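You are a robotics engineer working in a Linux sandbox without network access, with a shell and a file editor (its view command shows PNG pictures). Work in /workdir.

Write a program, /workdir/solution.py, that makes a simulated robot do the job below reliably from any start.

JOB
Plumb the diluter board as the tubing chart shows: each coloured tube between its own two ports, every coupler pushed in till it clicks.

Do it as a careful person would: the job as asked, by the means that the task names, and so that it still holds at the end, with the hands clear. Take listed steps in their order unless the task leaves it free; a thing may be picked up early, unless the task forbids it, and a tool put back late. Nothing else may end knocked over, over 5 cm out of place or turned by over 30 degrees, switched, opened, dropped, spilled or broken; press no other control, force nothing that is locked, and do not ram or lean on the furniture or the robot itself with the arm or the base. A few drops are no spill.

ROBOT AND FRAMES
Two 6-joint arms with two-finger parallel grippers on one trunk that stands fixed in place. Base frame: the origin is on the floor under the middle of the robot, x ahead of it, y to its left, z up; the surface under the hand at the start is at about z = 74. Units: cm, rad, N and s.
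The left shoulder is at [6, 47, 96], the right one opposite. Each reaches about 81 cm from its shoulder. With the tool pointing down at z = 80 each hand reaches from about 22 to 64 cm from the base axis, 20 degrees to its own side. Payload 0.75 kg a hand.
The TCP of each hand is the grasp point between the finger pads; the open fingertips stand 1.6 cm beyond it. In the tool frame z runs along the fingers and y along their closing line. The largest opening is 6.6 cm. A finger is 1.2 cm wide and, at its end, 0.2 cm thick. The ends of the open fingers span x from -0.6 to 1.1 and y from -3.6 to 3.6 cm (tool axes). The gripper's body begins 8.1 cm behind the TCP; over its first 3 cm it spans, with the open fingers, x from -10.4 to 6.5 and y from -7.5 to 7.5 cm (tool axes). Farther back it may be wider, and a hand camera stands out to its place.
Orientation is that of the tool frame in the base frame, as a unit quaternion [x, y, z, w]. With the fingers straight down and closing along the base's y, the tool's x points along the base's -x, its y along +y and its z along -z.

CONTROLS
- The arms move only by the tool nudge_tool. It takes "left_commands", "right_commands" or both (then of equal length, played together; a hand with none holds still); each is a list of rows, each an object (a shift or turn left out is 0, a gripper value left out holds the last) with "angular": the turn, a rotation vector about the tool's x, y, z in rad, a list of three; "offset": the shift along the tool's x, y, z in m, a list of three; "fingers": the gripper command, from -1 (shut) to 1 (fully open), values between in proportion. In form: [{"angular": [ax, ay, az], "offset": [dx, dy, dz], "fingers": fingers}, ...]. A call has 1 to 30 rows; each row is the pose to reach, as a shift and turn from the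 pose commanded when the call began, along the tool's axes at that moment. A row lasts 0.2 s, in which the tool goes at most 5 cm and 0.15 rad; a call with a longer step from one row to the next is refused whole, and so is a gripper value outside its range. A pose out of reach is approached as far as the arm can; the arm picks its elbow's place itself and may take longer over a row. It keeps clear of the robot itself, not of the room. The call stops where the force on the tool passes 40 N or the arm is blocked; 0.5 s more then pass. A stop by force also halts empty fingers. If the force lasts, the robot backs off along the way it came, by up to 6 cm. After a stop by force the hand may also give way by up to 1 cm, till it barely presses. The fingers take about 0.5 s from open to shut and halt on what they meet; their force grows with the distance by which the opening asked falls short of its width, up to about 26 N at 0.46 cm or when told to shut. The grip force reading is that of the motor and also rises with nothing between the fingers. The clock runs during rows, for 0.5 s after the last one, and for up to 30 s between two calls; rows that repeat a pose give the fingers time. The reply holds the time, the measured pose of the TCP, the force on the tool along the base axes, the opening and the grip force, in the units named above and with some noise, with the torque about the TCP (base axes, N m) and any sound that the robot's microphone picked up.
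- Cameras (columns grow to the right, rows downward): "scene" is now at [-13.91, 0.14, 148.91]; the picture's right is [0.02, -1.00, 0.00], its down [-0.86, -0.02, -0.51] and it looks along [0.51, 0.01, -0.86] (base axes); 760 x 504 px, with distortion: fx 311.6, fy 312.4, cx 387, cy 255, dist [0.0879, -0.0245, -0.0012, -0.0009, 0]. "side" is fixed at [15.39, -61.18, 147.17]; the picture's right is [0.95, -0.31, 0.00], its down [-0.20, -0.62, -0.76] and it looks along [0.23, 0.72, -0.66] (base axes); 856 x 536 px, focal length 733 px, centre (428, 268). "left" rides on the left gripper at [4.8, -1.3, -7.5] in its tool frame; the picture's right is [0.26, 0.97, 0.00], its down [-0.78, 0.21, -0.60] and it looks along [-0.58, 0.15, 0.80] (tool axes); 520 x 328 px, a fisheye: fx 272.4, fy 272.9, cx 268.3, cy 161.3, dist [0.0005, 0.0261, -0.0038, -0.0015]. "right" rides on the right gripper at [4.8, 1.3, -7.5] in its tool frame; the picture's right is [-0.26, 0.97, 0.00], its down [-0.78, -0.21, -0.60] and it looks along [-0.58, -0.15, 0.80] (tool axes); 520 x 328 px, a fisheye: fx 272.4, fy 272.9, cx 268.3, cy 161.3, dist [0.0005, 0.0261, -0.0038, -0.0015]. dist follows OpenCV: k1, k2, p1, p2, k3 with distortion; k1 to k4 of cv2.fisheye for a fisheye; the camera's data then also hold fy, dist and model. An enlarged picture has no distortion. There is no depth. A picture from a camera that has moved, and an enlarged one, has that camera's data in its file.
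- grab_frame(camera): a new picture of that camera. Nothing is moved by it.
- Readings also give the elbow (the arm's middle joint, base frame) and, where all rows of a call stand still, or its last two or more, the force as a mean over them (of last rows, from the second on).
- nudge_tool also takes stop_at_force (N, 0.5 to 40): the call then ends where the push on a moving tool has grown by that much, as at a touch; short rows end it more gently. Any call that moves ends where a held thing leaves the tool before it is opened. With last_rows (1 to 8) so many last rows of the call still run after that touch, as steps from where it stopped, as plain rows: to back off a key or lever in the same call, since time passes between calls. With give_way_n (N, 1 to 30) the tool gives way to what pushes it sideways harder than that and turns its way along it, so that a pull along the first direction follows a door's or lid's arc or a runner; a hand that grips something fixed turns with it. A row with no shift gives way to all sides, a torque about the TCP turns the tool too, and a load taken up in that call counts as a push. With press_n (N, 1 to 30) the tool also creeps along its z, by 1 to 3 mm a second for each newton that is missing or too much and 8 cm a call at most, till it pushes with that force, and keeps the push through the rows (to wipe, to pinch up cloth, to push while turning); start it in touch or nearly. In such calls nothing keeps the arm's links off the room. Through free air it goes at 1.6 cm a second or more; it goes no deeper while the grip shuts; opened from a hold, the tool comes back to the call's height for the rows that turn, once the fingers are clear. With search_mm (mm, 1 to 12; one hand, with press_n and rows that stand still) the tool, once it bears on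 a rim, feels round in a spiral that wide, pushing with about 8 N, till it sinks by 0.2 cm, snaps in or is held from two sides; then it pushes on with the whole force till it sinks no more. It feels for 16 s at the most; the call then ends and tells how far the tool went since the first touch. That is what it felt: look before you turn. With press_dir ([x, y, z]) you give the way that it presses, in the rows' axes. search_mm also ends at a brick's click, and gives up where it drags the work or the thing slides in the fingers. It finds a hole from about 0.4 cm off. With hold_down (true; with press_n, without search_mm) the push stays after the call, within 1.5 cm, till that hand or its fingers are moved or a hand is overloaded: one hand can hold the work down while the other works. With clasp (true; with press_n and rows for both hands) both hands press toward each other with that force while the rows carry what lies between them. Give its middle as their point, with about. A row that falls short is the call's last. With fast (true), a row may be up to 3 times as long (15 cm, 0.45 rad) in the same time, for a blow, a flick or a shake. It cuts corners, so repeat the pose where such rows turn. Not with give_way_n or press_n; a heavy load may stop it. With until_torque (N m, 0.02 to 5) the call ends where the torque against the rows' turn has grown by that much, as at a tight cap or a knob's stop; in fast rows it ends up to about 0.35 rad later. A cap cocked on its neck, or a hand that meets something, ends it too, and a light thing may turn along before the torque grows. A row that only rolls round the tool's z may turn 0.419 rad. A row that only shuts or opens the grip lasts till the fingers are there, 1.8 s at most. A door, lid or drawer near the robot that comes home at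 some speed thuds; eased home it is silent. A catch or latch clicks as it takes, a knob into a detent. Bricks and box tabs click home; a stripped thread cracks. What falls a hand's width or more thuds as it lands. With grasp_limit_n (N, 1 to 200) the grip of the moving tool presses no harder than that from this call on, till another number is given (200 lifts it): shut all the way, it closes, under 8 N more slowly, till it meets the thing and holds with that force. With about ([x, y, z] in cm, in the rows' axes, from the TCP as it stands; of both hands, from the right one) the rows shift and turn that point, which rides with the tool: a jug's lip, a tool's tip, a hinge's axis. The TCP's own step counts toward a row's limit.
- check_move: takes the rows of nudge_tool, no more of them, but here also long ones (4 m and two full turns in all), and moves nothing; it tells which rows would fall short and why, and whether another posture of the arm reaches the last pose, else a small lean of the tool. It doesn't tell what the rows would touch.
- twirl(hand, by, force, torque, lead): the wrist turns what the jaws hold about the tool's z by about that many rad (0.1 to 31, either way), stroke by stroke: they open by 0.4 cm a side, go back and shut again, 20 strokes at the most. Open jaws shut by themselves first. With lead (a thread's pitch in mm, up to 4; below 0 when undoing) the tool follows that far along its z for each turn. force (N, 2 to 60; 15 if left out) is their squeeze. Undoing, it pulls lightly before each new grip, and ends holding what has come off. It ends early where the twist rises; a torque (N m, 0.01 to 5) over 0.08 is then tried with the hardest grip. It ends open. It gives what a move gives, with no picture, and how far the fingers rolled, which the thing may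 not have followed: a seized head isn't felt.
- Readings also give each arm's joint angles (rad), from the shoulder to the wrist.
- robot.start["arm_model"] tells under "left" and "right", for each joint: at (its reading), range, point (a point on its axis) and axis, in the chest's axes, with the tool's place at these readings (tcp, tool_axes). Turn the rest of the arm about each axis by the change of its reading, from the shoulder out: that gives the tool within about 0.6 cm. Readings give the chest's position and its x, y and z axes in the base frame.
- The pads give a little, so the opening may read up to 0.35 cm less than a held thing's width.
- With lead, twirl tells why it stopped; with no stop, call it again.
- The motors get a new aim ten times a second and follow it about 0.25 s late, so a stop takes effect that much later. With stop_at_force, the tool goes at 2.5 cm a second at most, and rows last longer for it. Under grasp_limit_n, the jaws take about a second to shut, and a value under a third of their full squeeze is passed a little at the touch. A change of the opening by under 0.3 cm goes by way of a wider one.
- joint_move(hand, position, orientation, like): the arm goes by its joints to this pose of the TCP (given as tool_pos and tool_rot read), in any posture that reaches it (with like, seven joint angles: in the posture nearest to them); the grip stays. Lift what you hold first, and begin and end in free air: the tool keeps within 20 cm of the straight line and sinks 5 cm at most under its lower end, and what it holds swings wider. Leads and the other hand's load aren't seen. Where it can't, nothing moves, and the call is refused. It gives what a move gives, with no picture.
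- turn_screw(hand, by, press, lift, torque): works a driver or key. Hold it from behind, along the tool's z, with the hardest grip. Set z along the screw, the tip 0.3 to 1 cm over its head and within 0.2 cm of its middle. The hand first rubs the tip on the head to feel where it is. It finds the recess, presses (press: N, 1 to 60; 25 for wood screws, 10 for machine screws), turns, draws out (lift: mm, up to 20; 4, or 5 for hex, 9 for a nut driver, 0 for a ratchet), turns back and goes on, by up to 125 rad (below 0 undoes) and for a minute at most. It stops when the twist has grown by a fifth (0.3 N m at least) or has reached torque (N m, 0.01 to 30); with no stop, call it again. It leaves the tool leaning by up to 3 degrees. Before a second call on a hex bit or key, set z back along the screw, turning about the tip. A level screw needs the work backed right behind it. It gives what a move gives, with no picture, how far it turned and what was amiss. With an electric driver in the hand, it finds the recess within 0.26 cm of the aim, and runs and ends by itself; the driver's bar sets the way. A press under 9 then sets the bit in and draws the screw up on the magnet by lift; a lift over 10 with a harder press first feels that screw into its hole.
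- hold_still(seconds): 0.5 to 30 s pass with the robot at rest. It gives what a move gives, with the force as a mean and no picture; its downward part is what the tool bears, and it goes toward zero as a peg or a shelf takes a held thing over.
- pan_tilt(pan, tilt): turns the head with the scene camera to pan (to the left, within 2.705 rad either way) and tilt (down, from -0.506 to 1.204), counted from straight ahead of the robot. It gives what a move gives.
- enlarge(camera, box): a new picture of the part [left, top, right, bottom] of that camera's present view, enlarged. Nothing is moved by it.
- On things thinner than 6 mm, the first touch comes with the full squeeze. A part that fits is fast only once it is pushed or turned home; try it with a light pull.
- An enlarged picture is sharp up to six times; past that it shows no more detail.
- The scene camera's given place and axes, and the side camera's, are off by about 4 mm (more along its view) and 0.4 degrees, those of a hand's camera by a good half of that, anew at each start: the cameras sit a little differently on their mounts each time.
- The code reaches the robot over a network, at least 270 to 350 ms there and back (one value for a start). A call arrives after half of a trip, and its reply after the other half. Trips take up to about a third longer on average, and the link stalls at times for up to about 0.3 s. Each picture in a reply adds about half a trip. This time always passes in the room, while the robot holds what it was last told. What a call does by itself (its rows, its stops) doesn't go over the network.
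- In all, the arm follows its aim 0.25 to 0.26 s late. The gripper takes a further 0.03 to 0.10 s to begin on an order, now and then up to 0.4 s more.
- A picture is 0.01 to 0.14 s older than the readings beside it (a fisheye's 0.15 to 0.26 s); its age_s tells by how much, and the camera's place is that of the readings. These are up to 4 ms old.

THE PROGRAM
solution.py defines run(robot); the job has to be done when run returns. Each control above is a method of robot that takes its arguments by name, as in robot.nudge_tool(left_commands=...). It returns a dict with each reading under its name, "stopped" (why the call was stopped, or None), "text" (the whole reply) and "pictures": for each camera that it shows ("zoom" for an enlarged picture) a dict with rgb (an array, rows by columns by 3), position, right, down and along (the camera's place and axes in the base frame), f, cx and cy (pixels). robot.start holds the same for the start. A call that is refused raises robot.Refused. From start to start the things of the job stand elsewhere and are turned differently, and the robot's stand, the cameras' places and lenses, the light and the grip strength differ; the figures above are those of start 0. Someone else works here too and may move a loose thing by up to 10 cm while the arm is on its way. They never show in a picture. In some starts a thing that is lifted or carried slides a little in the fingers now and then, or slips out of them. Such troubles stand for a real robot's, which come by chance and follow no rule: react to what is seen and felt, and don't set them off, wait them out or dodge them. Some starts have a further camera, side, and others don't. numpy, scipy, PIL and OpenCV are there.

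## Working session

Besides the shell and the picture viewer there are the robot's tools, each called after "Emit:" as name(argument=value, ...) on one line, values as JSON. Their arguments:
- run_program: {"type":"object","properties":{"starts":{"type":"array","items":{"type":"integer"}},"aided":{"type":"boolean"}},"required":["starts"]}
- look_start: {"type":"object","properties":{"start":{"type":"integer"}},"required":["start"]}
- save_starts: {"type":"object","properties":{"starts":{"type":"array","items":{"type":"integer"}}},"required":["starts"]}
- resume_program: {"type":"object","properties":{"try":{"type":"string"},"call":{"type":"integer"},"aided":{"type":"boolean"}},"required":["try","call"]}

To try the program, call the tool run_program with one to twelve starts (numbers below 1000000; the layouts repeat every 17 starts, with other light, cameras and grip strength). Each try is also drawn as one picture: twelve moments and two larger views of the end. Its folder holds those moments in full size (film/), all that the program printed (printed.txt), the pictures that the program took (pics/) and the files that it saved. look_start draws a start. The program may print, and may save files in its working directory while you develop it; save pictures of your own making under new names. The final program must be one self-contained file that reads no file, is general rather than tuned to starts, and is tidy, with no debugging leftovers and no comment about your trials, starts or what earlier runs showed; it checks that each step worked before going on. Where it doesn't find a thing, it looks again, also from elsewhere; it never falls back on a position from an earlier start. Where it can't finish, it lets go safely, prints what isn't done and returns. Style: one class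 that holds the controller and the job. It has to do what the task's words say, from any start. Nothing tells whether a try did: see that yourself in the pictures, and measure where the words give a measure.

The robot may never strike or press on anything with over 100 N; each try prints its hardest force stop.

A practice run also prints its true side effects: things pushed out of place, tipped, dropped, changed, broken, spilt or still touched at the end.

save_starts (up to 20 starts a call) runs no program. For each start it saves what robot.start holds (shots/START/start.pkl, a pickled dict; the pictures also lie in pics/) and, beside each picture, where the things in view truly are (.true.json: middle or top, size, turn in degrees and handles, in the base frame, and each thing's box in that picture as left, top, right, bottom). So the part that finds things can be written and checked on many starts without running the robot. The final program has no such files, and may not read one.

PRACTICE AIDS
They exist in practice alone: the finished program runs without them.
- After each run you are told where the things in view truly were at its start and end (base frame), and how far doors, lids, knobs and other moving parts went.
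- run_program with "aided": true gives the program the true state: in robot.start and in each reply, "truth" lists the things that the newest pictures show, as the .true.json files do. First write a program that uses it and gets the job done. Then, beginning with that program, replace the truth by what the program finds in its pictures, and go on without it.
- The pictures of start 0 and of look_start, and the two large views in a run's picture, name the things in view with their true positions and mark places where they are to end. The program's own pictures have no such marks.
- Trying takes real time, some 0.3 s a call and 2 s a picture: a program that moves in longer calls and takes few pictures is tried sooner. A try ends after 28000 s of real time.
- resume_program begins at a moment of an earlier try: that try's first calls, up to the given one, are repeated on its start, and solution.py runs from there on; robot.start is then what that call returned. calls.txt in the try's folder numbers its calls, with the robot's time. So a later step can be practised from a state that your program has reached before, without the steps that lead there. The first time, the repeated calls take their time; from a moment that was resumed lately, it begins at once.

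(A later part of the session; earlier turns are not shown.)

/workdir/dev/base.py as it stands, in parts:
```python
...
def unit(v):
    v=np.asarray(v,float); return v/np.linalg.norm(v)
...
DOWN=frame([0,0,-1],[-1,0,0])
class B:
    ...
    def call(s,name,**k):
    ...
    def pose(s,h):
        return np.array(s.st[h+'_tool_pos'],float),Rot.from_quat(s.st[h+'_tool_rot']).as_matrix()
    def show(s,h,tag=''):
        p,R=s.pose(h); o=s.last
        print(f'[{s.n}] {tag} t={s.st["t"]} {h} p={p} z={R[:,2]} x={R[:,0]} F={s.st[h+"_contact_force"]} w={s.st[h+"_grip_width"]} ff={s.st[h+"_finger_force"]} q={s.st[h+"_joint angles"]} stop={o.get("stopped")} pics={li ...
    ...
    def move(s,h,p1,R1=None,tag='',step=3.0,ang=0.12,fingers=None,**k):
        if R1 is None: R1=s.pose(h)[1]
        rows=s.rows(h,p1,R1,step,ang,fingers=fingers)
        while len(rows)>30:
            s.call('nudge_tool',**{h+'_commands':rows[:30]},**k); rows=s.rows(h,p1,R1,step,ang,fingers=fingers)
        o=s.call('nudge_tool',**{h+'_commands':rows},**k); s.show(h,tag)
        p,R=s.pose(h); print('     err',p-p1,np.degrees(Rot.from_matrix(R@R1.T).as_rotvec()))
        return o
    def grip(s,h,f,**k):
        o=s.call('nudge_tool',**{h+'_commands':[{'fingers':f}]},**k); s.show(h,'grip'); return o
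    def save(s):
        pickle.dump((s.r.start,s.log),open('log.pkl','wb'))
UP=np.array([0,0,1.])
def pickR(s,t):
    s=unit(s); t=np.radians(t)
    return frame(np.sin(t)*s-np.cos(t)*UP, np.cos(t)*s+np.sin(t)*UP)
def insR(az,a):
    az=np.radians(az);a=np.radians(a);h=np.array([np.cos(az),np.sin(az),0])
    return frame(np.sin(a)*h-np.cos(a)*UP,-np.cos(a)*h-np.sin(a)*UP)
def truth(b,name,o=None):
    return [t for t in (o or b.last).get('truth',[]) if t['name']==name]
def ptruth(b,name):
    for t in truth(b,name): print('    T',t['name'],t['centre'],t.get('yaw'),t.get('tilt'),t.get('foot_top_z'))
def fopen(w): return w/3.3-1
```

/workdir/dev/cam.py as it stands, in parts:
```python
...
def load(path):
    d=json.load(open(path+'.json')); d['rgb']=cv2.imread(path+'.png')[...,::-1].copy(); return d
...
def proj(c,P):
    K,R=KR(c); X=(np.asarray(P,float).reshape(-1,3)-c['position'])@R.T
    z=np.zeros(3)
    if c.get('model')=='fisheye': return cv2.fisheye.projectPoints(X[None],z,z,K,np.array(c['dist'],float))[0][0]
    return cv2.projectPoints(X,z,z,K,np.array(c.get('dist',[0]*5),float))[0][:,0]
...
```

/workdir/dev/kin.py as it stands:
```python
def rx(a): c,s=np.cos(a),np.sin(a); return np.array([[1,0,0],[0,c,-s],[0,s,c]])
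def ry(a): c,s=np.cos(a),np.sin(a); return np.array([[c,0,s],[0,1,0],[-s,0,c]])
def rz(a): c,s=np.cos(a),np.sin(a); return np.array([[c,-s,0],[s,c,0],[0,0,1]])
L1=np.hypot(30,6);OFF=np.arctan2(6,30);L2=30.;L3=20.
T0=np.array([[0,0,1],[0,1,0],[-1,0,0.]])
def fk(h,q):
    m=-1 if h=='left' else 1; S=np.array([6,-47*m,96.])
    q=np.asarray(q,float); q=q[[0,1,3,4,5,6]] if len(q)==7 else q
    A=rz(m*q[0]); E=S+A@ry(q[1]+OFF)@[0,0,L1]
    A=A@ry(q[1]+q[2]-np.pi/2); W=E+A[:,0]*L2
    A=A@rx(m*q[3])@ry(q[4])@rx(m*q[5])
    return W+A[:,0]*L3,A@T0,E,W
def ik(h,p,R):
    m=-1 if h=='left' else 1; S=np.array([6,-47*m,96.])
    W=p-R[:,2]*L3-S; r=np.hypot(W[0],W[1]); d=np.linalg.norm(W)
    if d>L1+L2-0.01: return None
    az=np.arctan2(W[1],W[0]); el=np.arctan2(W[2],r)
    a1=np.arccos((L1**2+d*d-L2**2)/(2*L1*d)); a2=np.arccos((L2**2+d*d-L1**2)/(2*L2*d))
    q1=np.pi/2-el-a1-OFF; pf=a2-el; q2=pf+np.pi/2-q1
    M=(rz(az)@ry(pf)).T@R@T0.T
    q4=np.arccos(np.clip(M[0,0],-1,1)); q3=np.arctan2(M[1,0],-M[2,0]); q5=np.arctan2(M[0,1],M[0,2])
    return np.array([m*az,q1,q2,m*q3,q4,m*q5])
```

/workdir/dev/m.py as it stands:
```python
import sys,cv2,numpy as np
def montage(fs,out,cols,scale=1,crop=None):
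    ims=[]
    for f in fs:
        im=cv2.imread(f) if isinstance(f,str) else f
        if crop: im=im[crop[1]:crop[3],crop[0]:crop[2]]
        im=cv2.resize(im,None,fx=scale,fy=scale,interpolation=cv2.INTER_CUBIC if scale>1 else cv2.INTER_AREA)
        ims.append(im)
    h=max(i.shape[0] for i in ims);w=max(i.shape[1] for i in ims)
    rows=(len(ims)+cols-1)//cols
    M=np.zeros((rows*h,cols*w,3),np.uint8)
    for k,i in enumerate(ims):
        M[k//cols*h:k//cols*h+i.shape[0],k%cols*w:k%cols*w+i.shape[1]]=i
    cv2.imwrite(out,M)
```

```bash
cd /workdir; R=runs/004_start0; ls $R/pics | grep png | tr '\n' ' '; python3 -c "
import sys,glob;sys.path.insert(0,'dev')
from m import *
fs=sorted(glob.glob('$R/pics/*.png'))[4:]
montage(fs[2:],'view/a.png',3,0.75)
"
cat > dev/e4.py <<'E'
def run(robot):
    b=B(robot)
    R=b.pose('left')[1]
    d=list(R.T@-UP)
    o=b.call('nudge_tool',left_commands=[{}]*10,press_n=15,press_dir=d,search_mm=5); b.show('left'); ptruth(b,'green coupler')
    print([l for l in o['text'].split('\n') if not l.startswith(('right_','left_','chest','head'))])
    b.call('enlarge',camera='left',box=[170,20,370,220]); ptruth(b,'green coupler')
    o=b.call('nudge_tool',left_commands=[{}]*10,press_n=28,press_dir=d); b.show('left'); ptruth(b,'green coupler')
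    print([l for l in o['text'].split('\n') if not l.startswith(('right_','left_','chest','head'))])
    b.call('enlarge',camera='left',box=[170,20,370,220]); ptruth(b,'green coupler')
    b.grip('left',fopen(3))
    p,R=b.pose('left')
    b.move('left',p-R[:,2]*3,R)
    b.call('enlarge',camera='left',box=[170,20,370,220]); ptruth(b,'green coupler')
    b.move('left',p-R[:,2]*15,R)
    b.call('enlarge',camera='scene',box=[320,200,520,333]); ptruth(b,'green coupler')
    b.call('grab_frame',camera='side')
    b.save()
E
cat dev/base.py dev/kin.py dev/e4.py > solution.py
```

```text
000_left.png 000_right.png 000_scene.png 000_side.png 013_side.png 016_side.png 018_zoom.png 020_zoom.png 022_zoom.png 024_zoom.png 025_left.png 026_side.png 
```

View /workdir/view/a.png

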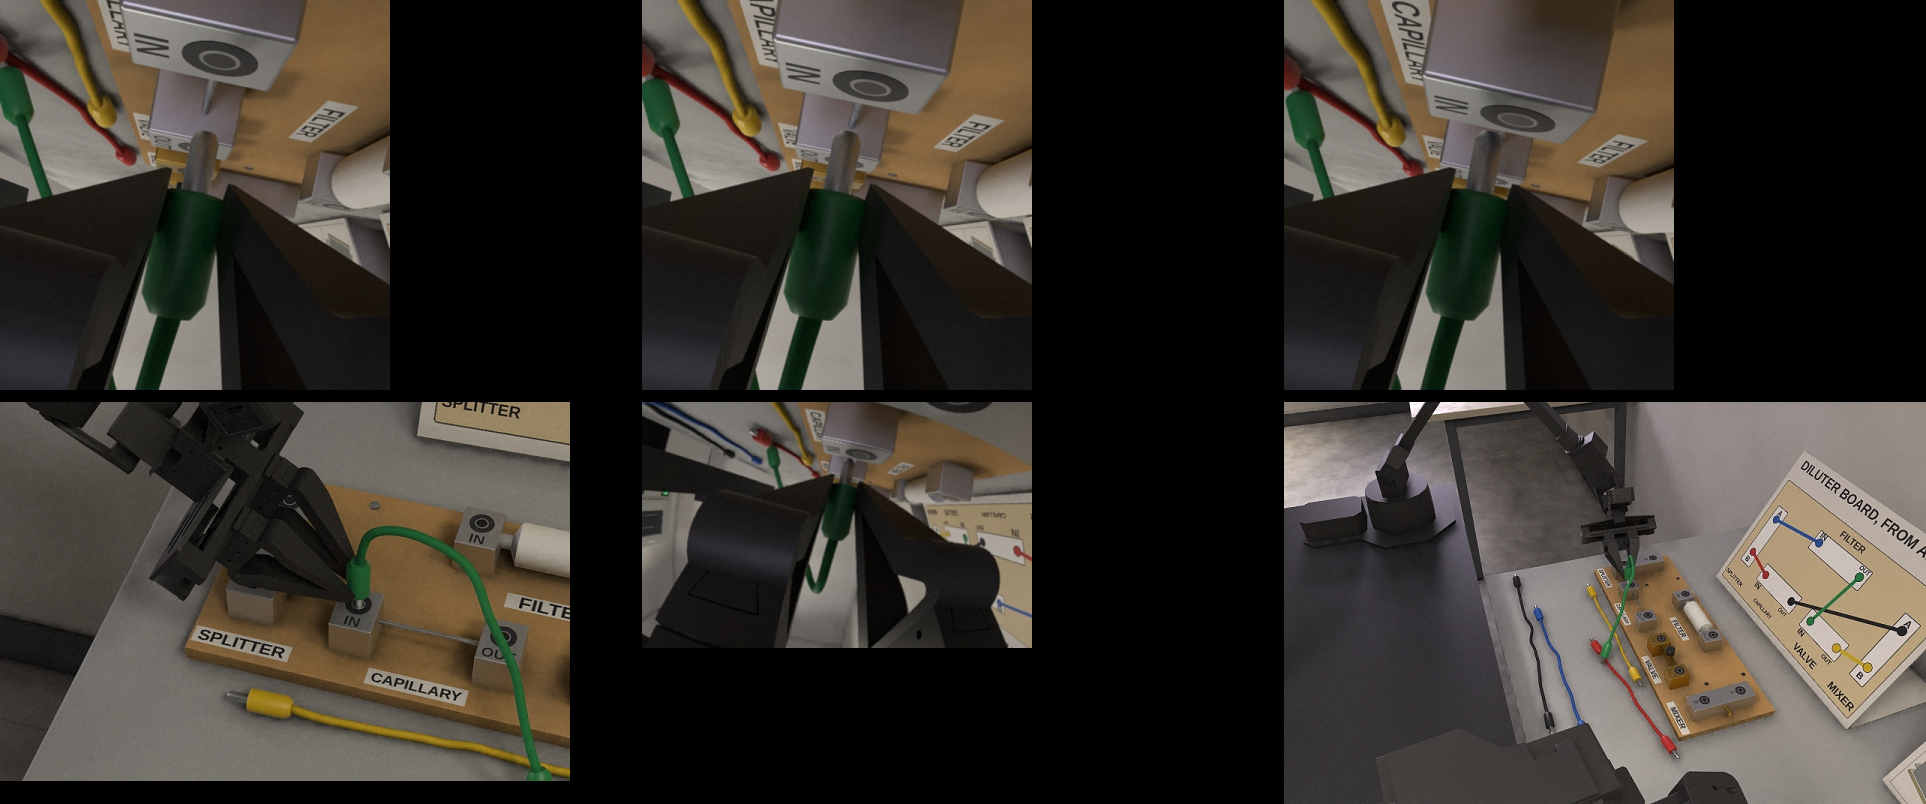

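Emit:
resume_program(try="004_start0", call=18, aided=true)

```text
start 0: the program ran to its end; ended at 47 s after 10 calls; force stops 1, the hardest at 40 N; side effects: none; picture: runs/005_start0/film.png
truly, at the start (base frame, cm): black tube middle [24.9, 11.6, 74.3]; black coupler middle [25.8, 30.6, 74.7], turned -3.0 degrees; black coupler middle [23.7, -7.3, 74.7], turned -3.0 degrees; blue tube middle [28.3, 4.3, 74.3]; blue coupler middle [27.8, 19.3, 74.7], turned 1.0 degrees; blue coupler middle [28.6, -10.7, 74.7], turned 1.0 degrees; green tube middle [32.4, 15.4, 74.4]; green coupler middle [34.0, 28.8, 74.7], turned -7.0 degrees; green coupler middle [30.6, 2.0, 74.7], turned -7.0 degrees; red tube middle [38.2, -5.2, 74.4]; red coupler middle [35.9, 7.1, 74.7], turned 10.0 degrees; red coupler middle [40.4, -17.5, 74.7], turned 10.0 degrees; yellow tube middle [40.1, 10.0, 74.4]; yellow coupler middle [39.7, 22.5, 74.7], turned 1.0 degrees; yellow coupler middle [40.3, -2.5, 74.7], turned 1.0 degrees
truly, at the end (base frame, cm): black tube middle [24.9, 11.6, 74.3]; black coupler middle [25.8, 30.6, 74.7], turned -3.0 degrees; black coupler middle [23.7, -7.3, 74.7], turned -3.0 degrees; blue tube middle [28.3, 4.3, 74.3]; blue coupler middle [27.8, 19.3, 74.7], turned 1.0 degrees; blue coupler middle [28.6, -10.7, 74.7], turned 1.0 degrees; green tube middle [43.2, 11.0, 83.1]; green coupler middle [46.6, 18.0, 79.2], turned -72.0 degrees; green coupler middle [36.7, 3.7, 75.8], turned -102.0 degrees; red tube middle [38.2, -5.2, 74.4]; red coupler middle [35.9, 7.1, 74.7], turned 11.0 degrees; red coupler middle [40.4, -17.5, 74.7], turned 10.0 degrees; yellow tube middle [40.1, 10.0, 74.4]; yellow coupler middle [39.7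, 22.5, 74.7], turned 1.0 degrees; yellow coupler middle [40.3, -2.5, 74.7], turned 1.0 degrees; thumb nut middle [41.7, -47.8, 82.8], turned -90.0 degrees
F=[-2.1, 1.6, 1.9] w=1.28 ff=25.9 q=[0.253, 0.761, 0.0, 1.719, 1.309, 1.045, -2.339] stop=stopped in row 10 (left hand): it sank and bears again, or is held from two sides; the commanded pose is now the measured one pics=[]
    T green coupler [46.6, 18.0, 79.2] -73.0 1 [77.1, 81.3]
    T green coupler [36.7, 3.7, 75.8] -102.0 37 [73.5, 78.1]
['t: 38.4', "left joints allow a turn about the tool's z of: [0.698, -5.411]", 'the left tool went since the first touch: [0.68, 0.14, -0.94]', 'stopped in row 10 (left hand): it sank and bears again, or is held from two sides; the commanded pose is now the measured one']
    T green coupler [46.6, 18.0, 79.2] -73.0 1 [77.1, 81.3]
    T green coupler [36.7, 3.7, 75.8] -102.0 37 [73.5, 78.1]
[3]  t=41.2 left p=[46.44 19.36 79.3 ] z=[-0.08 -0.86 -0.51] x=[ 0.02  0.51 -0.86] F=[-1.7, 0.7, 2.8] w=1.28 ff=26.1 q=[0.244, 0.775, 0.0, 1.716, 1.332, 1.072, -2.36] stop=stopped in row 8 (left hand): the force on the tool passed its limit at 40 N (the readings are from after the stop); the commanded pose is now the measured one pics=[]
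    T green coupler [46.6, 18.0, 79.2] -72.0 2 [77.1, 81.4]
    T green coupler [36.7, 3.7, 75.8] -102.0 37 [73.5, 78.1]
['t: 41.2', "left joints allow a turn about the tool's z of: [0.698, -5.411]", 'stops so far: 1, the hardest at 40 N', 'stopped in row 8 (left hand): the force on the tool passed its limit at 40 N (the readings are from after the stop); the commanded pose is now the measured one']
    T green coupler [46.6, 18.0, 79.2] -72.0 2 [77.1, 81.4]
    T green coupler [36.7, 3.7, 75.8] -102.0 37 [73.5, 78.1]
[5] grip t=42.9 left p=[46.62 19.4  79.3 ] z=[-0.08 -0.86 -0.51] x=[ 0.01  0.51 -0.86] F=[1.7, -0.6, 0.0] w=2.97 ff=0.1 q=[0.243, 0.775, 0.0, 1.716, 1.339, 1.066, -2.36] stop=None pics=[]
[6]  t=43.9 left p=[46.82 21.75 80.08] z=[-0.08 -0.86 -0.51] x=[ 0.01  0.51 -0.86] F=[6.1, -1.9, -4.8] w=2.98 ff=0.0 q=[0.19, 0.747, 0.0, 1.735, 1.292, 1.098, -2.347] stop=None pics=[]
     err [-0.03 -0.23 -0.74] [0.49 0.39 0.22]
    T green coupler [46.6, 18.0, 79.2] -72.0 1 [77.1, 81.4]
    T green coupler [36.7, 3.7, 75.8] -102.0 37 [73.5, 78.1]
[8]  t=46.2 left p=[47.35 32.32 86.65] z=[-0.09 -0.86 -0.5 ] x=[ 0.    0.5  -0.87] F=[0.1, -0.4, -4.3] w=2.98 ff=0.0 q=[-0.059, 0.593, 0.0, 1.751, 1.084, 1.321, -2.278] stop=None pics=[]
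     err [-0.42  0.03 -0.23] [-0.44  0.91 -0.23]
    T green coupler [46.6, 18.0, 79.2] -72.0 1 [77.1, 81.4]
    T green coupler [36.7, 3.7, 75.8] -102.0 37 [73.5, 78.1]
```

```bash
cd /workdir; R=runs/005_start0; ls $R/pics | grep png | tr '\n' ' '; python3 -c "
import sys,glob,pickle;sys.path.insert(0,'dev')
from m import *
fs=sorted(glob.glob('$R/pics/*.png'))
montage(fs[-5:],'view/a.png',3,0.75)
st,log=pickle.load(open('$R/log.pkl','rb'))
print(log[0][2]['text']);print(log[2][2]['text'])
"

```

```text
023_zoom.png 027_zoom.png 029_zoom.png 033_zoom.png 035_zoom.png 036_side.png t: 38.4
left_tool_pos: [46.43, 19.32, 79.34]
left_tool_rot: [0.641, 0.596, -0.362, 0.32]
left_contact_force: [-2.1, 1.6, 1.9]
left_mean force: [-2.68, 1.3, 10.23]
left_wrist_torque: [0.1, 0.04, 0.07]
left_grip_width: 1.28
left_finger_force: 25.9
left_joint angles: [0.253, 0.761, 0.0, 1.719, 1.309, 1.045, -2.339]
left_elbow: [30.19, 40.68, 113.6]
right_tool_pos: [19.76, -44.69, 99.75]
right_tool_rot: [0.002, 1.0, 0.008, -0.002]
right_contact_force: [1.4, 0.7, 0.4]
right_mean force: [1.1, 0.39, 0.05]
right_wrist_torque: [0.03, -0.01, 0.0]
right_grip_width: 6.6
right_finger_force: 0.1
right_joint angles: [0.143, -0.744, 0.0, 2.395, 0.017, 1.492, 0.145]
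right_elbow: [-9.8, -49.3, 122.11]
left joints allow a turn about the tool's z of: [0.698, -5.411]
the left tool went since the first touch: [0.68, 0.14, -0.94]
chest position: [-0.01, -0.01, 95.99]
chest axes: [[1.0, 0.0, 0.0001], [0.0, 1.0, 0.0], [-0.0001, 0.0, 1.0]]
head pan, tilt: [0.298, 0.902]
stopped in row 10 (left hand): it sank and bears again, or is held from two sides; the commanded pose is now the measured one
t: 41.2
left_tool_pos: [46.44, 19.36, 79.3]
left_tool_rot: [0.634, 0.593, -0.373, 0.328]
left_contact_force: [-1.7, 0.7, 2.8]
left_mean force: [-12.91, 8.91, 19.66]
left_wrist_torque: [0.15, 0.03, -0.03]
left_grip_width: 1.28
left_finger_force: 26.1
left_joint angles: [0.244, 0.775, 0.0, 1.716, 1.332, 1.072, -2.36]
left_elbow: [30.5, 40.9, 113.29]
right_tool_pos: [19.75, -44.69, 99.75]
right_tool_rot: [0.002, 1.0, 0.008, -0.002]
right_contact_force: [0.6, 0.5, 0.6]
right_mean force: [0.72, 0.11, -0.03]
right_wrist_torque: [-0.02, -0.01, -0.02]
right_grip_width: 6.6
right_finger_force: 0.2
right_joint angles: [0.143, -0.744, 0.0, 2.395, 0.017, 1.492, 0.145]
right_elbow: [-9.8, -49.3, 122.11]
left joints allow a turn about the tool's z of: [0.698, -5.411]
chest position: [-0.01, -0.01, 95.99]
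chest axes: [[1.0, -0.0001, 0.0001], [0.0001, 1.0, 0.0], [-0.0001, 0.0, 1.0]]
head pan, tilt: [0.298, 0.902]
stops so far: 1, the hardest at 40 N
stopped in row 8 (left hand): the force on the tool passed its limit at 40 N (the readings are from after the stop); the commanded pose is now the measured one
```

View /workdir/view/a.png

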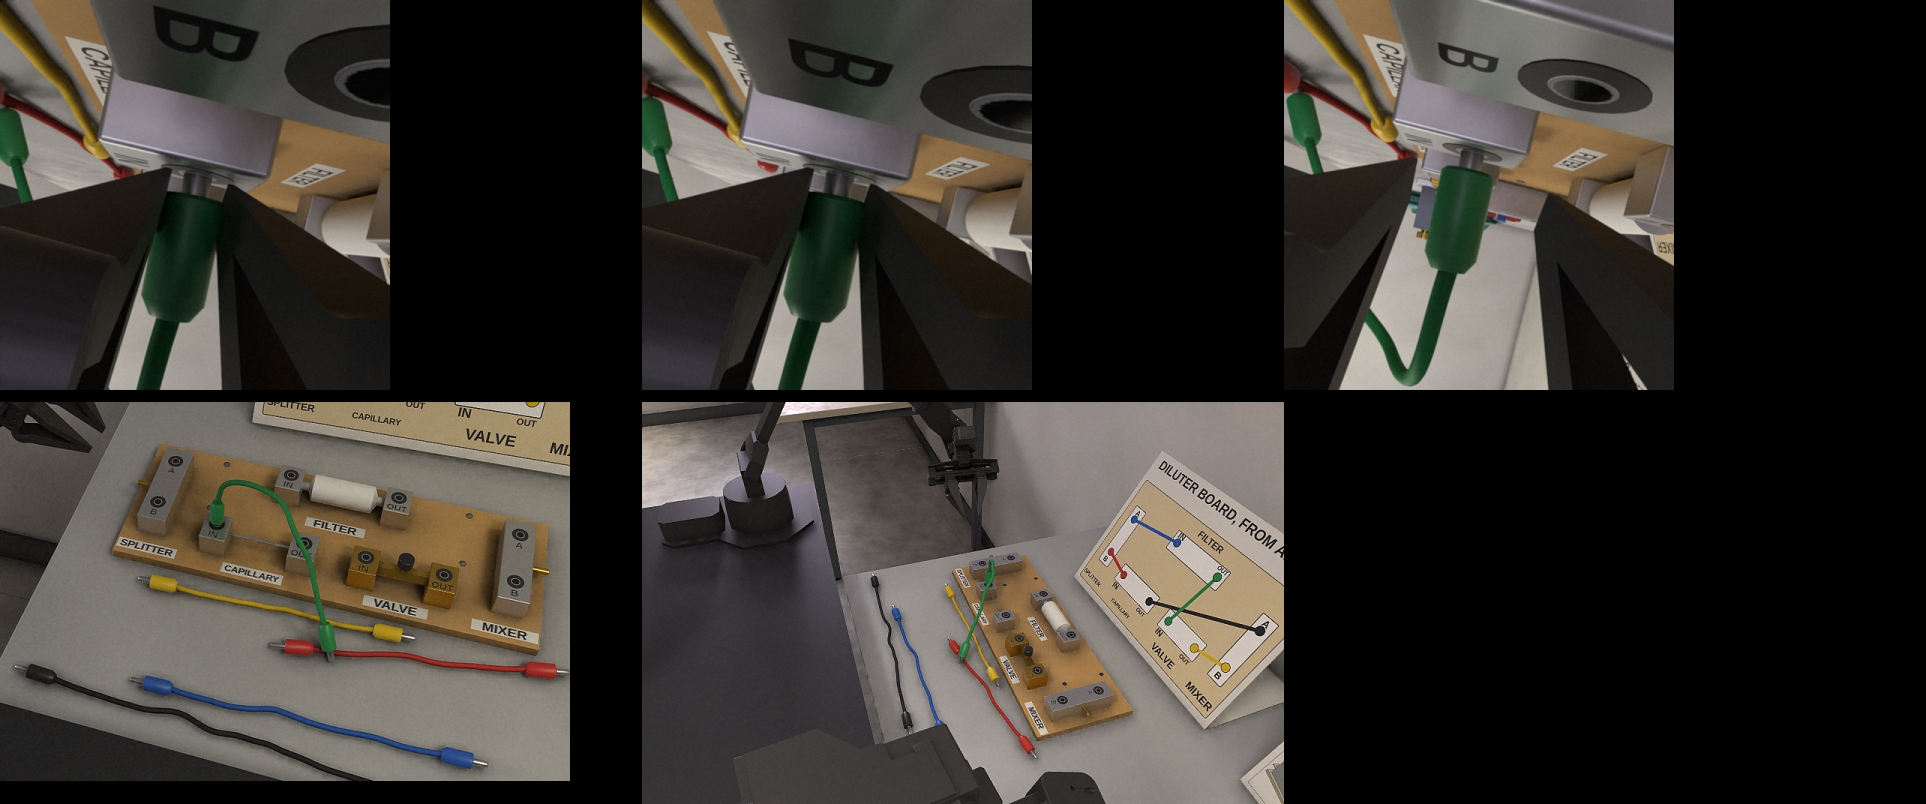

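```bash
cd /workdir; cat > dev/e5.py <<'E'
def run(robot):
    b=B(robot)
    b.move('right',[20,-45,100],DOWN)
    o=b.call('pan_tilt',pan=0.0,tilt=0.35)
    c=b.call('grab_frame',camera='scene')['pictures']['scene']
    P=c['position']+c['along']*55
    b.grip('left',fopen(1.3))
    for y in [-c['along'],c['down'],]:
        z=c['right']; R=np.column_stack([np.cross(y,z),y,z])
        if ik('left',P+z*6,R) is None: print('no');continue
        print(ik('left',P+z*6,R))
        b.call('joint_move',hand='left',position=list(P+z*6),orientation=list(Rot.from_matrix(R).as_quat())); b.show('left')
        b.call('enlarge',camera='scene',box=[c['cx']-130,c['cy']-86,c['cx']+130,c['cy']+86])
    for w in [0,1.3,2.5,4]:
        b.grip('left',fopen(w)); b.call('enlarge',camera='left',box=[120,0,440,320])
    b.call('enlarge',camera='scene',box=[c['cx']-130,c['cy']-86,c['cx']+130,c['cy']+86])
    b.save()
E
cat dev/base.py dev/kin.py dev/e5.py > solution.py
```

```text
(no output)
```

Emit:
run_program(starts=[0])

```text
start 0: the program ran to its end; ended at 15 s after 13 calls; force stops 0; side effects: none; picture: runs/006_start0/film.png
truly, at the start (base frame, cm): black tube middle [24.9, 11.6, 74.3]; black coupler middle [25.8, 30.6, 74.7], turned -3.0 degrees; black coupler middle [23.7, -7.3, 74.7], turned -3.0 degrees; blue tube middle [28.3, 4.3, 74.3]; blue coupler middle [27.8, 19.3, 74.7], turned 1.0 degrees; blue coupler middle [28.6, -10.7, 74.7], turned 1.0 degrees; green tube middle [32.4, 15.4, 74.4]; green coupler middle [34.0, 28.8, 74.7], turned -7.0 degrees; green coupler middle [30.6, 2.0, 74.7], turned -7.0 degrees; red tube middle [38.2, -5.2, 74.4]; red coupler middle [35.9, 7.1, 74.7], turned 10.0 degrees; red coupler middle [40.4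, -17.5, 74.7], turned 10.0 degrees; yellow tube middle [40.1, 10.0, 74.4]; yellow coupler middle [39.7, 22.5, 74.7], turned 1.0 degrees; yellow coupler middle [40.3, -2.5, 74.7], turned 1.0 degrees
truly, at the end (base frame, cm): black tube middle [24.9, 11.6, 74.3]; black coupler middle [25.8, 30.6, 74.7], turned -3.0 degrees; black coupler middle [23.7, -7.3, 74.7], turned -3.0 degrees; blue tube middle [28.3, 4.3, 74.3]; blue coupler middle [27.8, 19.3, 74.7], turned 1.0 degrees; blue coupler middle [28.6, -10.7, 74.7], turned 1.0 degrees; green tube middle [32.4, 15.4, 74.4]; green coupler middle [34.0, 28.8, 74.7], turned -7.0 degrees; green coupler middle [30.6, 2.0, 74.7], turned -7.0 degrees; red tube middle [38.2, -5.2, 74.4]; red coupler middle [35.9, 7.1, 74.7], turned 10.0 degrees; red coupler middle [40.4, -17.5, 74.7], turned 10.0 degrees; yellow tube middle [40.1, 10.0, 74.4]; yellow coupler middle [39.7, 22.5, 74.7], turned 1.0 degrees; yellow coupler middle [40.3, -2.5, 74.7], turned 1.0 degrees; thumb nut middle [41.7, -47.8, 82.8], turned -90.0 degrees
[1]  t=3.5 right p=[ 20.04 -44.66  99.94] z=[ 0.    0.02 -1.  ] x=[-1.  0. -0.] F=[3.7, 0.7, 2.6] w=6.6 ff=0.1 q=[0.147, -0.74, 0.0, 2.386, 0.014, 1.489, 0.147] stop=None pics=[]
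     err [ 0.04  0.34 -0.06] [ 0.92 -0.23 -0.11]
[4] grip t=7.1 left p=[ 36.04  20.87 100.2 ] z=[-0.02  0.01 -1.  ] x=[-1.    0.    0.02] F=[-0.5, -0.1, -0.4] w=1.31 ff=0.0 q=[0.714, 0.155, 0.0, 1.567, 0.003, 1.436, 0.712] stop=None pics=[]
no
no
[5] grip t=8.1 left p=[ 36.07  20.91 100.2 ] z=[-0.01  0.01 -1.  ] x=[-1.    0.    0.01] F=[0.4, 0.0, 0.6] w=0.0 ff=20.1 q=[0.714, 0.155, 0.0, 1.567, 0.0, 1.436, 0.712] stop=None pics=[]
[7] grip t=9.9 left p=[ 36.05  20.93 100.19] z=[-0.01  0.01 -1.  ] x=[-1.    0.    0.01] F=[-3.3, 2.9, -2.0] w=1.3 ff=0.1 q=[0.714, 0.155, 0.0, 1.567, 0.0, 1.438, 0.712] stop=None pics=[]
[9] grip t=11.6 left p=[ 36.09  20.89 100.19] z=[-0.01  0.01 -1.  ] x=[-1.    0.    0.01] F=[2.5, -1.5, 0.9] w=2.5 ff=0.1 q=[0.714, 0.155, 0.0, 1.567, 0.0, 1.435, 0.712] stop=None pics=[]
[11] grip t=13.4 left p=[ 36.07  20.91 100.19] z=[-0.01  0.01 -1.  ] x=[-1.    0.    0.01] F=[0.7, -0.1, 0.5] w=4.0 ff=0.1 q=[0.714, 0.155, 0.0, 1.567, 0.0, 1.436, 0.712] stop=None pics=[]
```

```bash
cd /workdir; sed -i 's/tilt=0.35/tilt=0.55/; s/\*55/*48/' dev/e5.py; cat dev/base.py dev/kin.py dev/e5.py > solution.py
```

```text
(no output)
```

Emit:
run_program(starts=[0], aided=true)

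```text
start 0: the program ran to its end; ended at 21 s after 17 calls; force stops 0; side effects: none; picture: runs/007_start0/film.png
truly, at the start (base frame, cm): black tube middle [24.9, 11.6, 74.3]; black coupler middle [25.8, 30.6, 74.7], turned -3.0 degrees; black coupler middle [23.7, -7.3, 74.7], turned -3.0 degrees; blue tube middle [28.3, 4.3, 74.3]; blue coupler middle [27.8, 19.3, 74.7], turned 1.0 degrees; blue coupler middle [28.6, -10.7, 74.7], turned 1.0 degrees; green tube middle [32.4, 15.4, 74.4]; green coupler middle [34.0, 28.8, 74.7], turned -7.0 degrees; green coupler middle [30.6, 2.0, 74.7], turned -7.0 degrees; red tube middle [38.2, -5.2, 74.4]; red coupler middle [35.9, 7.1, 74.7], turned 10.0 degrees; red coupler middle [40.4, -17.5, 74.7], turned 10.0 degrees; yellow tube middle [40.1, 10.0, 74.4]; yellow coupler middle [39.7, 22.5, 74.7], turned 1.0 degrees; yellow coupler middle [40.3, -2.5, 74.7], turned 1.0 degrees
truly, at the end (base frame, cm): black tube middle [24.9, 11.6, 74.3]; black coupler middle [25.8, 30.6, 74.7], turned -3.0 degrees; black coupler middle [23.7, -7.3, 74.7], turned -3.0 degrees; blue tube middle [28.3, 4.3, 74.3]; blue coupler middle [27.8, 19.3, 74.7], turned 1.0 degrees; blue coupler middle [28.6, -10.7, 74.7], turned 1.0 degrees; green tube middle [32.4, 15.4, 74.4]; green coupler middle [34.0, 28.8, 74.7], turned -7.0 degrees; green coupler middle [30.6, 2.0, 74.7], turned -7.0 degrees; red tube middle [38.2, -5.2, 74.4]; red coupler middle [35.9, 7.1, 74.7], turned 10.0 degrees; red coupler middle [40.4, -17.5, 74.7], turned 10.0 degrees; yellow tube middle [40.1, 10.0, 74.4]; yellow coupler middle [39.7, 22.5, 74.7], turned 1.0 degrees; yellow coupler middle [40.3, -2.5, 74.7], turned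 1.0 degrees; thumb nut middle [41.7, -47.8, 82.8], turned -90.0 degrees
[1]  t=3.5 right p=[ 20.04 -44.66  99.94] z=[ 0.    0.02 -1.  ] x=[-1.  0. -0.] F=[3.7, 0.7, 2.6] w=6.6 ff=0.1 q=[0.147, -0.74, 0.0, 2.386, 0.014, 1.489, 0.147] stop=None pics=[]
     err [ 0.04  0.34 -0.06] [ 0.92 -0.23 -0.11]
[4] grip t=7.1 left p=[ 36.04  20.87 100.2 ] z=[-0.02  0.01 -1.  ] x=[-1.    0.    0.02] F=[-0.5, -0.1, -0.4] w=1.31 ff=0.0 q=[0.714, 0.155, 0.0, 1.567, 0.003, 1.436, 0.712] stop=None pics=[]
[0.96 0.16 1.31 1.42 0.62 2.3 ]
[5]  t=9.8 left p=[ 29.55  -6.16 126.61] z=[ 0.   -1.   -0.03] x=[ 0.52 -0.02  0.85] F=[-3.4, 6.4, -3.1] w=1.31 ff=0.1 q=[0.955, 0.164, 0.0, 1.321, 1.408, 0.625, 2.302] stop=None pics=[]
[0.96 0.16 1.31 1.42 0.62 0.73]
[7]  t=12.5 left p=[ 29.51  -6.22 126.66] z=[ 0.   -1.   -0.03] x=[-0.84 -0.01  0.54] F=[-3.0, 5.1, -2.3] w=1.31 ff=0.0 q=[0.955, 0.168, 0.0, 1.318, 1.41, 0.627, 0.749] stop=None pics=[]
[9] grip t=14.0 left p=[ 29.52  -6.24 126.82] z=[-0.   -1.   -0.02] x=[-0.85 -0.01  0.53] F=[-1.5, 3.5, -2.0] w=0.0 ff=20.2 q=[0.955, 0.168, 0.0, 1.318, 1.422, 0.627, 0.73] stop=None pics=[]
[11] grip t=16.2 left p=[ 29.52  -6.24 126.8 ] z=[-0.   -1.   -0.02] x=[-0.85 -0.01  0.53] F=[1.2, -0.2, -0.5] w=1.3 ff=0.0 q=[0.955, 0.168, 0.0, 1.318, 1.421, 0.627, 0.735] stop=None pics=[]
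[13] grip t=17.7 left p=[ 29.51  -6.24 126.85] z=[-0.   -1.   -0.02] x=[-0.85 -0.01  0.53] F=[-0.3, 0.6, 0.0] w=2.5 ff=0.0 q=[0.955, 0.168, 0.0, 1.318, 1.426, 0.627, 0.726] stop=None pics=[]
[15] grip t=19.4 left p=[ 29.51  -6.24 126.82] z=[-0.   -1.   -0.02] x=[-0.85 -0.01  0.53] F=[-0.4, -0.2, -0.2] w=4.0 ff=0.1 q=[0.955, 0.168, 0.0, 1.318, 1.422, 0.627, 0.731] stop=None pics=[]
```

```bash
cd /workdir; R=runs/007_start0; ls $R/pics | grep png | tr '\n' ' '; python3 - <<'E'
import sys,glob,pickle;sys.path.insert(0,'dev')
from m import *
from cam import *
from scipy.spatial.transform import Rotation as Rot
st,log=pickle.load(open('runs/007_start0/log.pkl','rb'))
ims=[];cur=None
for n,k,o in log:
    if 'left_tool_pos' in o: cur=o
    if n=='enlarge' and k['camera']=='scene':
        c=o['pictures']['zoom']; im=(255*(c['rgb'][...,::-1]/255.)**0.55).astype(np.uint8).copy()
        p=np.array(cur['left_tool_pos']);R=Rot.from_quat(cur['left_tool_rot']).as_matrix()
        ax=0 if len(ims)==0 else 1
        im=cv2.resize(im,None,fx=1.25,fy=1.25)
        for z in range(-22,4,2):
            for x in range(-12,10,2):
                u=proj(c,p+R[:,2]*z+R[:,ax]*x)[0]*1.25
                cv2.circle(im,tuple(int(v) for v in u),3 if x%10==0 and z%10==0 else 1,(0,0,255) if x>0 else (0,255,0),-1)
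        ims.append(im)
montage(ims,'view/a.png',2,1)
E
```

```text
000_left.png 000_right.png 000_scene.png 000_side.png 004_scene.png 007_zoom.png 010_zoom.png 012_zoom.png 014_zoom.png 017_zoom.png 019_zoom.png 020_zoom.png 
```

View /workdir/view/a.png

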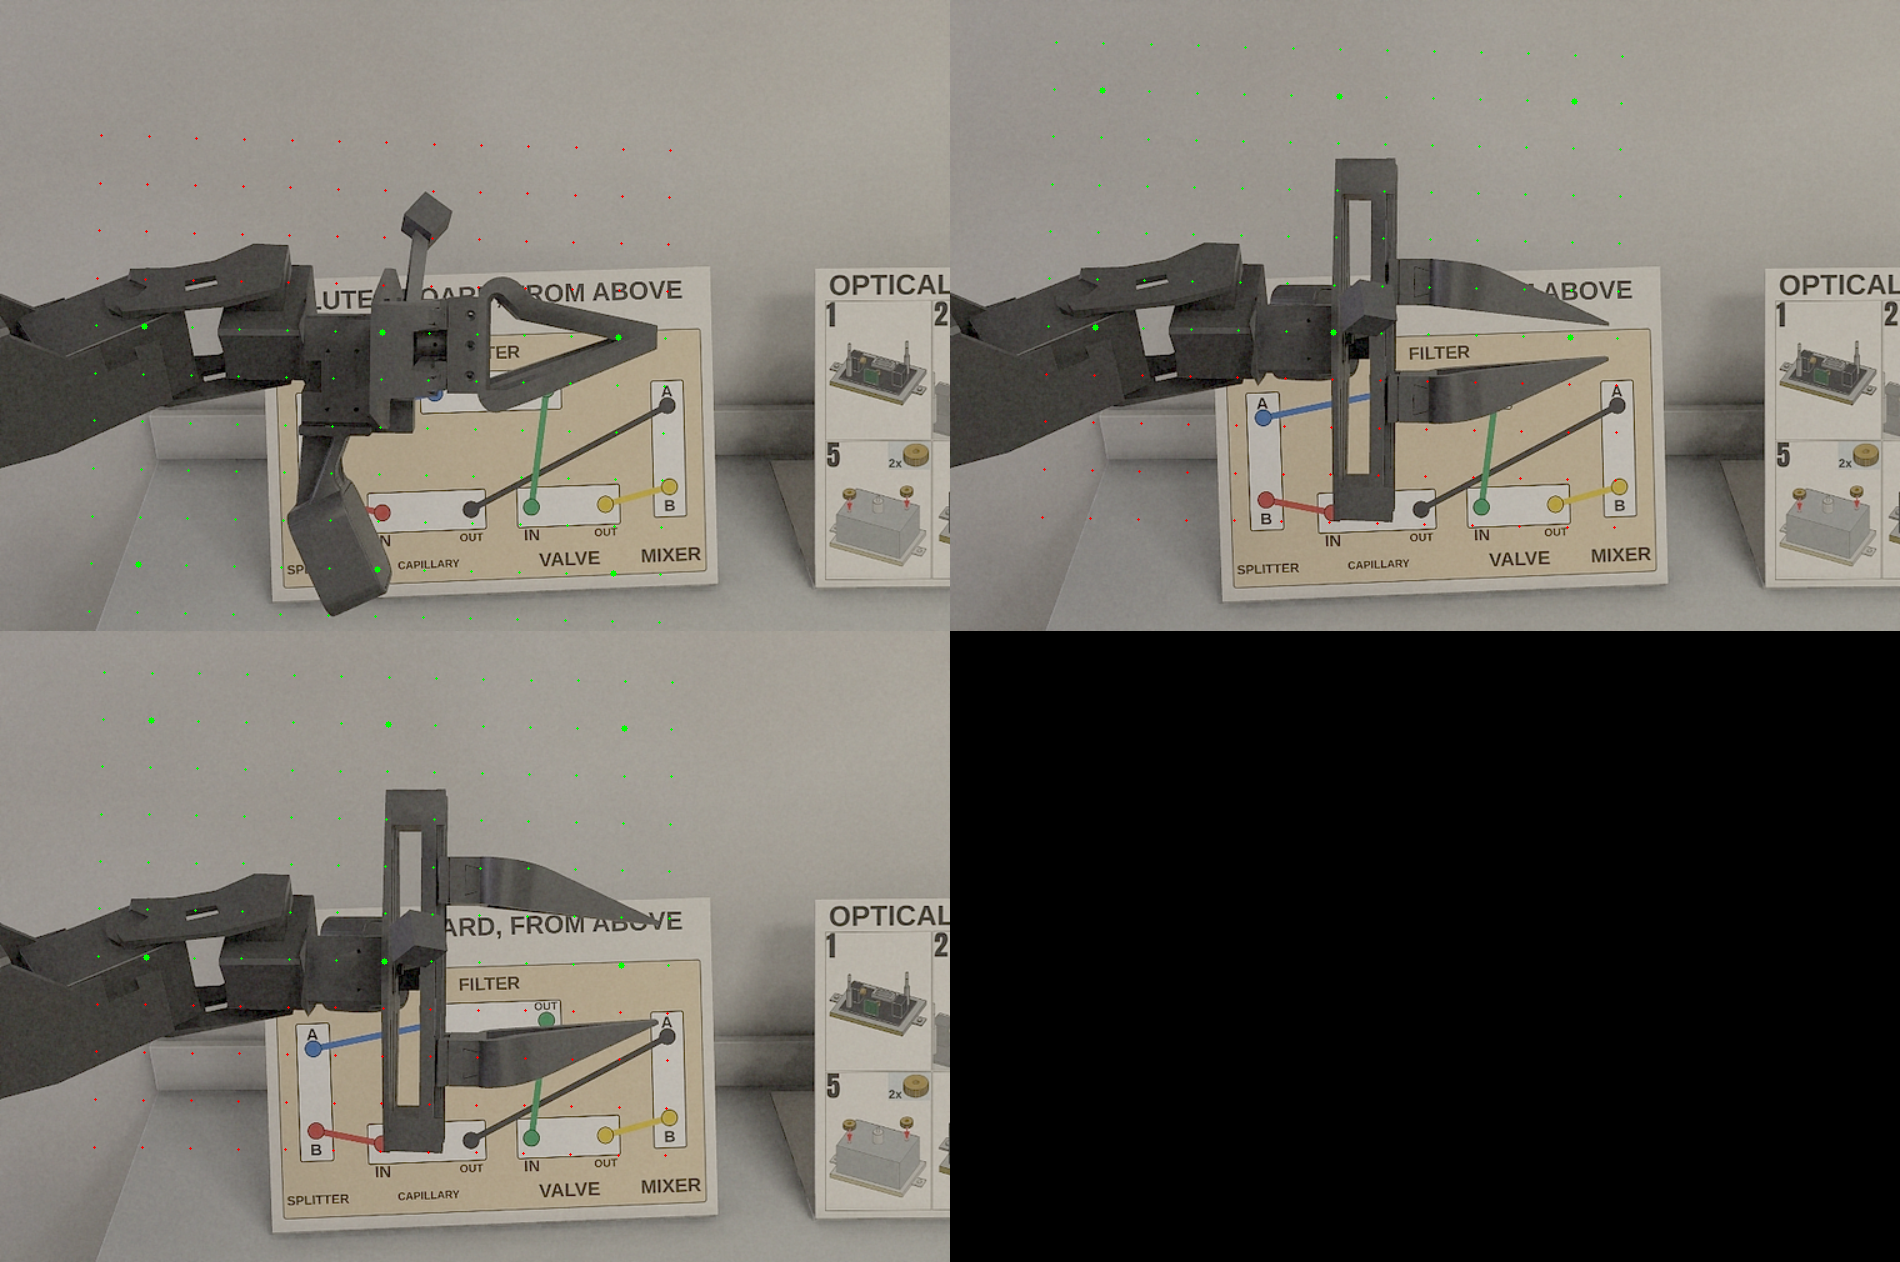

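```bash
cd /workdir; cat >> dev/base.py <<'E'
def notes(o):
    print('   >>',[l for l in o['text'].split('\n') if not l.startswith(('right_t','left_t','right_c','left_c','right_w','left_w','right_g','left_g','right_f','left_f','right_j','left_j','right_e','left_e','chest','head','t:','left joints','right joints'))])
def near(b,name,h):
    return min(truth(b,name),key=lambda t:np.linalg.norm(np.array(t['centre'])-b.pose(h)[0]))
E
cat > dev/e6.py <<'E'
def run(robot):
    b=B(robot)
    b.move('right',[20,-45,100],DOWN)
    b.call('pan_tilt',pan=0.3,tilt=0.9)
    c=np.array([34.0,28.8,74.75]); s=unit(c-[30.6,2,74.75]); 
    R=pickR(s,38)
    p=c+0.0*s-R[:,2]*1.6-R[:,0]*0.55+[0,0,0.1]
    b.move('left',p+[0,0,10],R,fingers=fopen(3.6))
    b.move('left',p+[0,0,3],R)
    b.move('left',p+[0,0,1.5],R)
    b.move('left',p+[0,0,0],R,step=1)
    b.call('enlarge',camera='left',box=[170,20,370,220]); ptruth(b,'green coupler')
    b.grip('left',-1)
    b.move('left',p+[0,0,8],R)
    R2=insR(-110,52)
    b.move('left',[38,22,88],R2)
    R3=insR(-95,52)
    b.move('left',[46.2,19,84],R3)
    port=np.array([46.6,18.0,78.0])
    for hgt in [3.5,3.0,2.6,2.4]:
        t=near(b,'green coupler','left')
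        b.move('left',b.pose('left')[0]+port+[0,0,hgt]-t['centre'],R3); ptruth(b,'green coupler')
    b.call('enlarge',camera='left',box=[170,20,370,220])
    b.call('enlarge',camera='scene',box=[320,200,440,280])
    for i in range(12):
        R=b.pose('left')[1]; d=R.T@-UP*0.003
        o=b.call('nudge_tool',left_commands=[{'offset':list(d)}]*3); b.show('left'); notes(o); print(near(b,'green coupler','left'))
        if o['stopped'] or 'click' in o['text']: break
    b.call('enlarge',camera='left',box=[170,20,370,220])
    b.save()
E
cat dev/base.py dev/kin.py dev/e6.py > solution.py
```

```text
(no output)
```

Emit:
run_program(starts=[0], aided=true)

```text
start 0: the program ran to its end; ended at 45 s after 30 calls; force stops 0; side effects: dil green tube a is still touched; picture: runs/008_start0/film.png
truly, at the start (base frame, cm): black tube middle [24.9, 11.6, 74.3]; black coupler middle [25.8, 30.6, 74.7], turned -3.0 degrees; black coupler middle [23.7, -7.3, 74.7], turned -3.0 degrees; blue tube middle [28.3, 4.3, 74.3]; blue coupler middle [27.8, 19.3, 74.7], turned 1.0 degrees; blue coupler middle [28.6, -10.7, 74.7], turned 1.0 degrees; green tube middle [32.4, 15.4, 74.4]; green coupler middle [34.0, 28.8, 74.7], turned -7.0 degrees; green coupler middle [30.6, 2.0, 74.7], turned -7.0 degrees; red tube middle [38.2, -5.2, 74.4]; red coupler middle [35.9, 7.1, 74.7], turned 10.0 degrees; red coupler middle [40.4, -17.5, 74.7], turned 10.0 degrees; yellow tube middle [40.1, 10.0, 74.4]; yellow coupler middle [39.7, 22.5, 74.7], turned 1.0 degrees; yellow coupler middle [40.3, -2.5, 74.7], turned 1.0 degrees
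truly, at the end (base frame, cm): black tube middle [24.9, 11.6, 74.3]; black coupler middle [25.8, 30.6, 74.7], turned -3.0 degrees; black coupler middle [23.7, -7.3, 74.7], turned -3.0 degrees; blue tube middle [28.3, 4.3, 74.3]; blue coupler middle [27.8, 19.3, 74.7], turned 1.0 degrees; blue coupler middle [28.6, -10.7, 74.7], turned 1.0 degrees; green tube middle [44.4, 10.4, 82.8]; green coupler middle [46.6, 18.1, 78.9], turned -72.0 degrees; green coupler middle [40.2, 1.2, 75.8], turned -87.0 degrees; red tube middle [38.2, -5.2, 74.4]; red coupler middle [35.9, 7.1, 74.7], turned 10.0 degrees; red coupler middle [40.4, -17.5, 74.7], turned 10.0 degrees; yellow tube middle [40.2, 10.0, 74.4]; yellow coupler middle [39.7, 22.5, 74.7], turned 2.0 degrees; yellow coupler middle [40.4, -2.5, 74.7], turned 0.0 degrees; thumb nut middle [41.7, -47.8, 82.8], turned -90.0 degrees
oot_top_z': [77.0, 81.3]}
[24]  t=36.7 left p=[46.41 19.15 79.44] z=[-0.06 -0.79 -0.6 ] x=[ 0.04  0.6  -0.8 ] F=[-3.5, 3.3, 10.8] w=1.28 ff=26.4 q=[0.281, 0.719, 0.0, 1.733, 1.246, 0.965, -2.279] stop=None pics=[]
   >> ['left_mean force: [-3.73, 3.35, 11.37]', 'right_mean force: [0.9, 0.11, 0.09]']
{'name': 'green coupler', 'centre': [46.6, 18.1, 78.9], 'size': [1.5, 1.5, 4.2], 'yaw': -72.0, 'tilt': 2, 'foot_top_z': [76.7, 81.0]}
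[25]  t=38.2 left p=[46.42 19.15 79.43] z=[-0.06 -0.8  -0.6 ] x=[ 0.04  0.6  -0.8 ] F=[-7.0, 6.4, 17.2] w=1.28 ff=26.1 q=[0.279, 0.721, 0.0, 1.733, 1.25, 0.967, -2.279] stop=None pics=[]
   >> ['left_mean force: [-6.66, 5.72, 16.1]', 'right_mean force: [0.54, 0.5, 0.1]', 'heard: snap']
{'name': 'green coupler', 'centre': [46.6, 18.1, 78.9], 'size': [1.5, 1.5, 4.2], 'yaw': -72.0, 'tilt': 2, 'foot_top_z': [76.7, 81.0]}
[26]  t=39.6 left p=[46.43 19.16 79.41] z=[-0.06 -0.8  -0.6 ] x=[ 0.04  0.6  -0.8 ] F=[-8.9, 7.5, 20.7] w=1.28 ff=26.2 q=[0.279, 0.723, 0.0, 1.731, 1.253, 0.972, -2.281] stop=None pics=[]
   >> ['left_mean force: [-7.75, 7.09, 19.93]', 'right_mean force: [0.71, 0.5, 0.15]']
{'name': 'green coupler', 'centre': [46.6, 18.1, 78.9], 'size': [1.5, 1.5, 4.2], 'yaw': -72.0, 'tilt': 2, 'foot_top_z': [76.7, 81.0]}
[27]  t=41.0 left p=[46.44 19.16 79.4 ] z=[-0.06 -0.8  -0.6 ] x=[ 0.04  0.6  -0.8 ] F=[-9.1, 8.5, 23.4] w=1.29 ff=26.1 q=[0.278, 0.724, 0.0, 1.731, 1.258, 0.974, -2.283] stop=None pics=[]
   >> ['left_mean force: [-9.84, 8.0, 23.58]', 'right_mean force: [0.85, 0.48, 0.23]']
{'name': 'green coupler', 'centre': [46.6, 18.1, 78.9], 'size': [1.5, 1.5, 4.2], 'yaw': -72.0, 'tilt': 2, 'foot_top_z': [76.7, 81.0]}
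[28]  t=42.5 left p=[46.45 19.17 79.39] z=[-0.06 -0.8  -0.59] x=[ 0.03  0.59 -0.8 ] F=[-15.5, 10.4, 28.0] w=1.29 ff=25.4 q=[0.276, 0.726, 0.0, 1.731, 1.26, 0.977, -2.283] stop=None pics=[]
   >> ['left_mean force: [-14.79, 10.47, 27.33]', 'right_mean force: [0.61, 0.59, 0.11]']
{'name': 'green coupler', 'centre': [46.6, 18.1, 78.9], 'size': [1.5, 1.5, 4.2], 'yaw': -72.0, 'tilt': 2, 'foot_top_z': [76.7, 81.0]}
[29]  t=43.9 left p=[46.44 19.15 79.39] z=[-0.07 -0.8  -0.59] x=[ 0.03  0.59 -0.81] F=[-17.6, 13.0, 32.1] w=1.29 ff=25.9 q=[0.276, 0.728, 0.0, 1.73, 1.262, 0.981, -2.285] stop=None pics=[]
   >> ['left_mean force: [-17.35, 12.75, 31.79]', 'right_mean force: [0.86, 0.13, 0.17]']
{'name': 'green coupler', 'centre': [46.6, 18.1, 78.9], 'size': [1.5, 1.5, 4.2], 'yaw': -72.0, 'tilt': 2, 'foot_top_z': [76.7, 81.0]}
```

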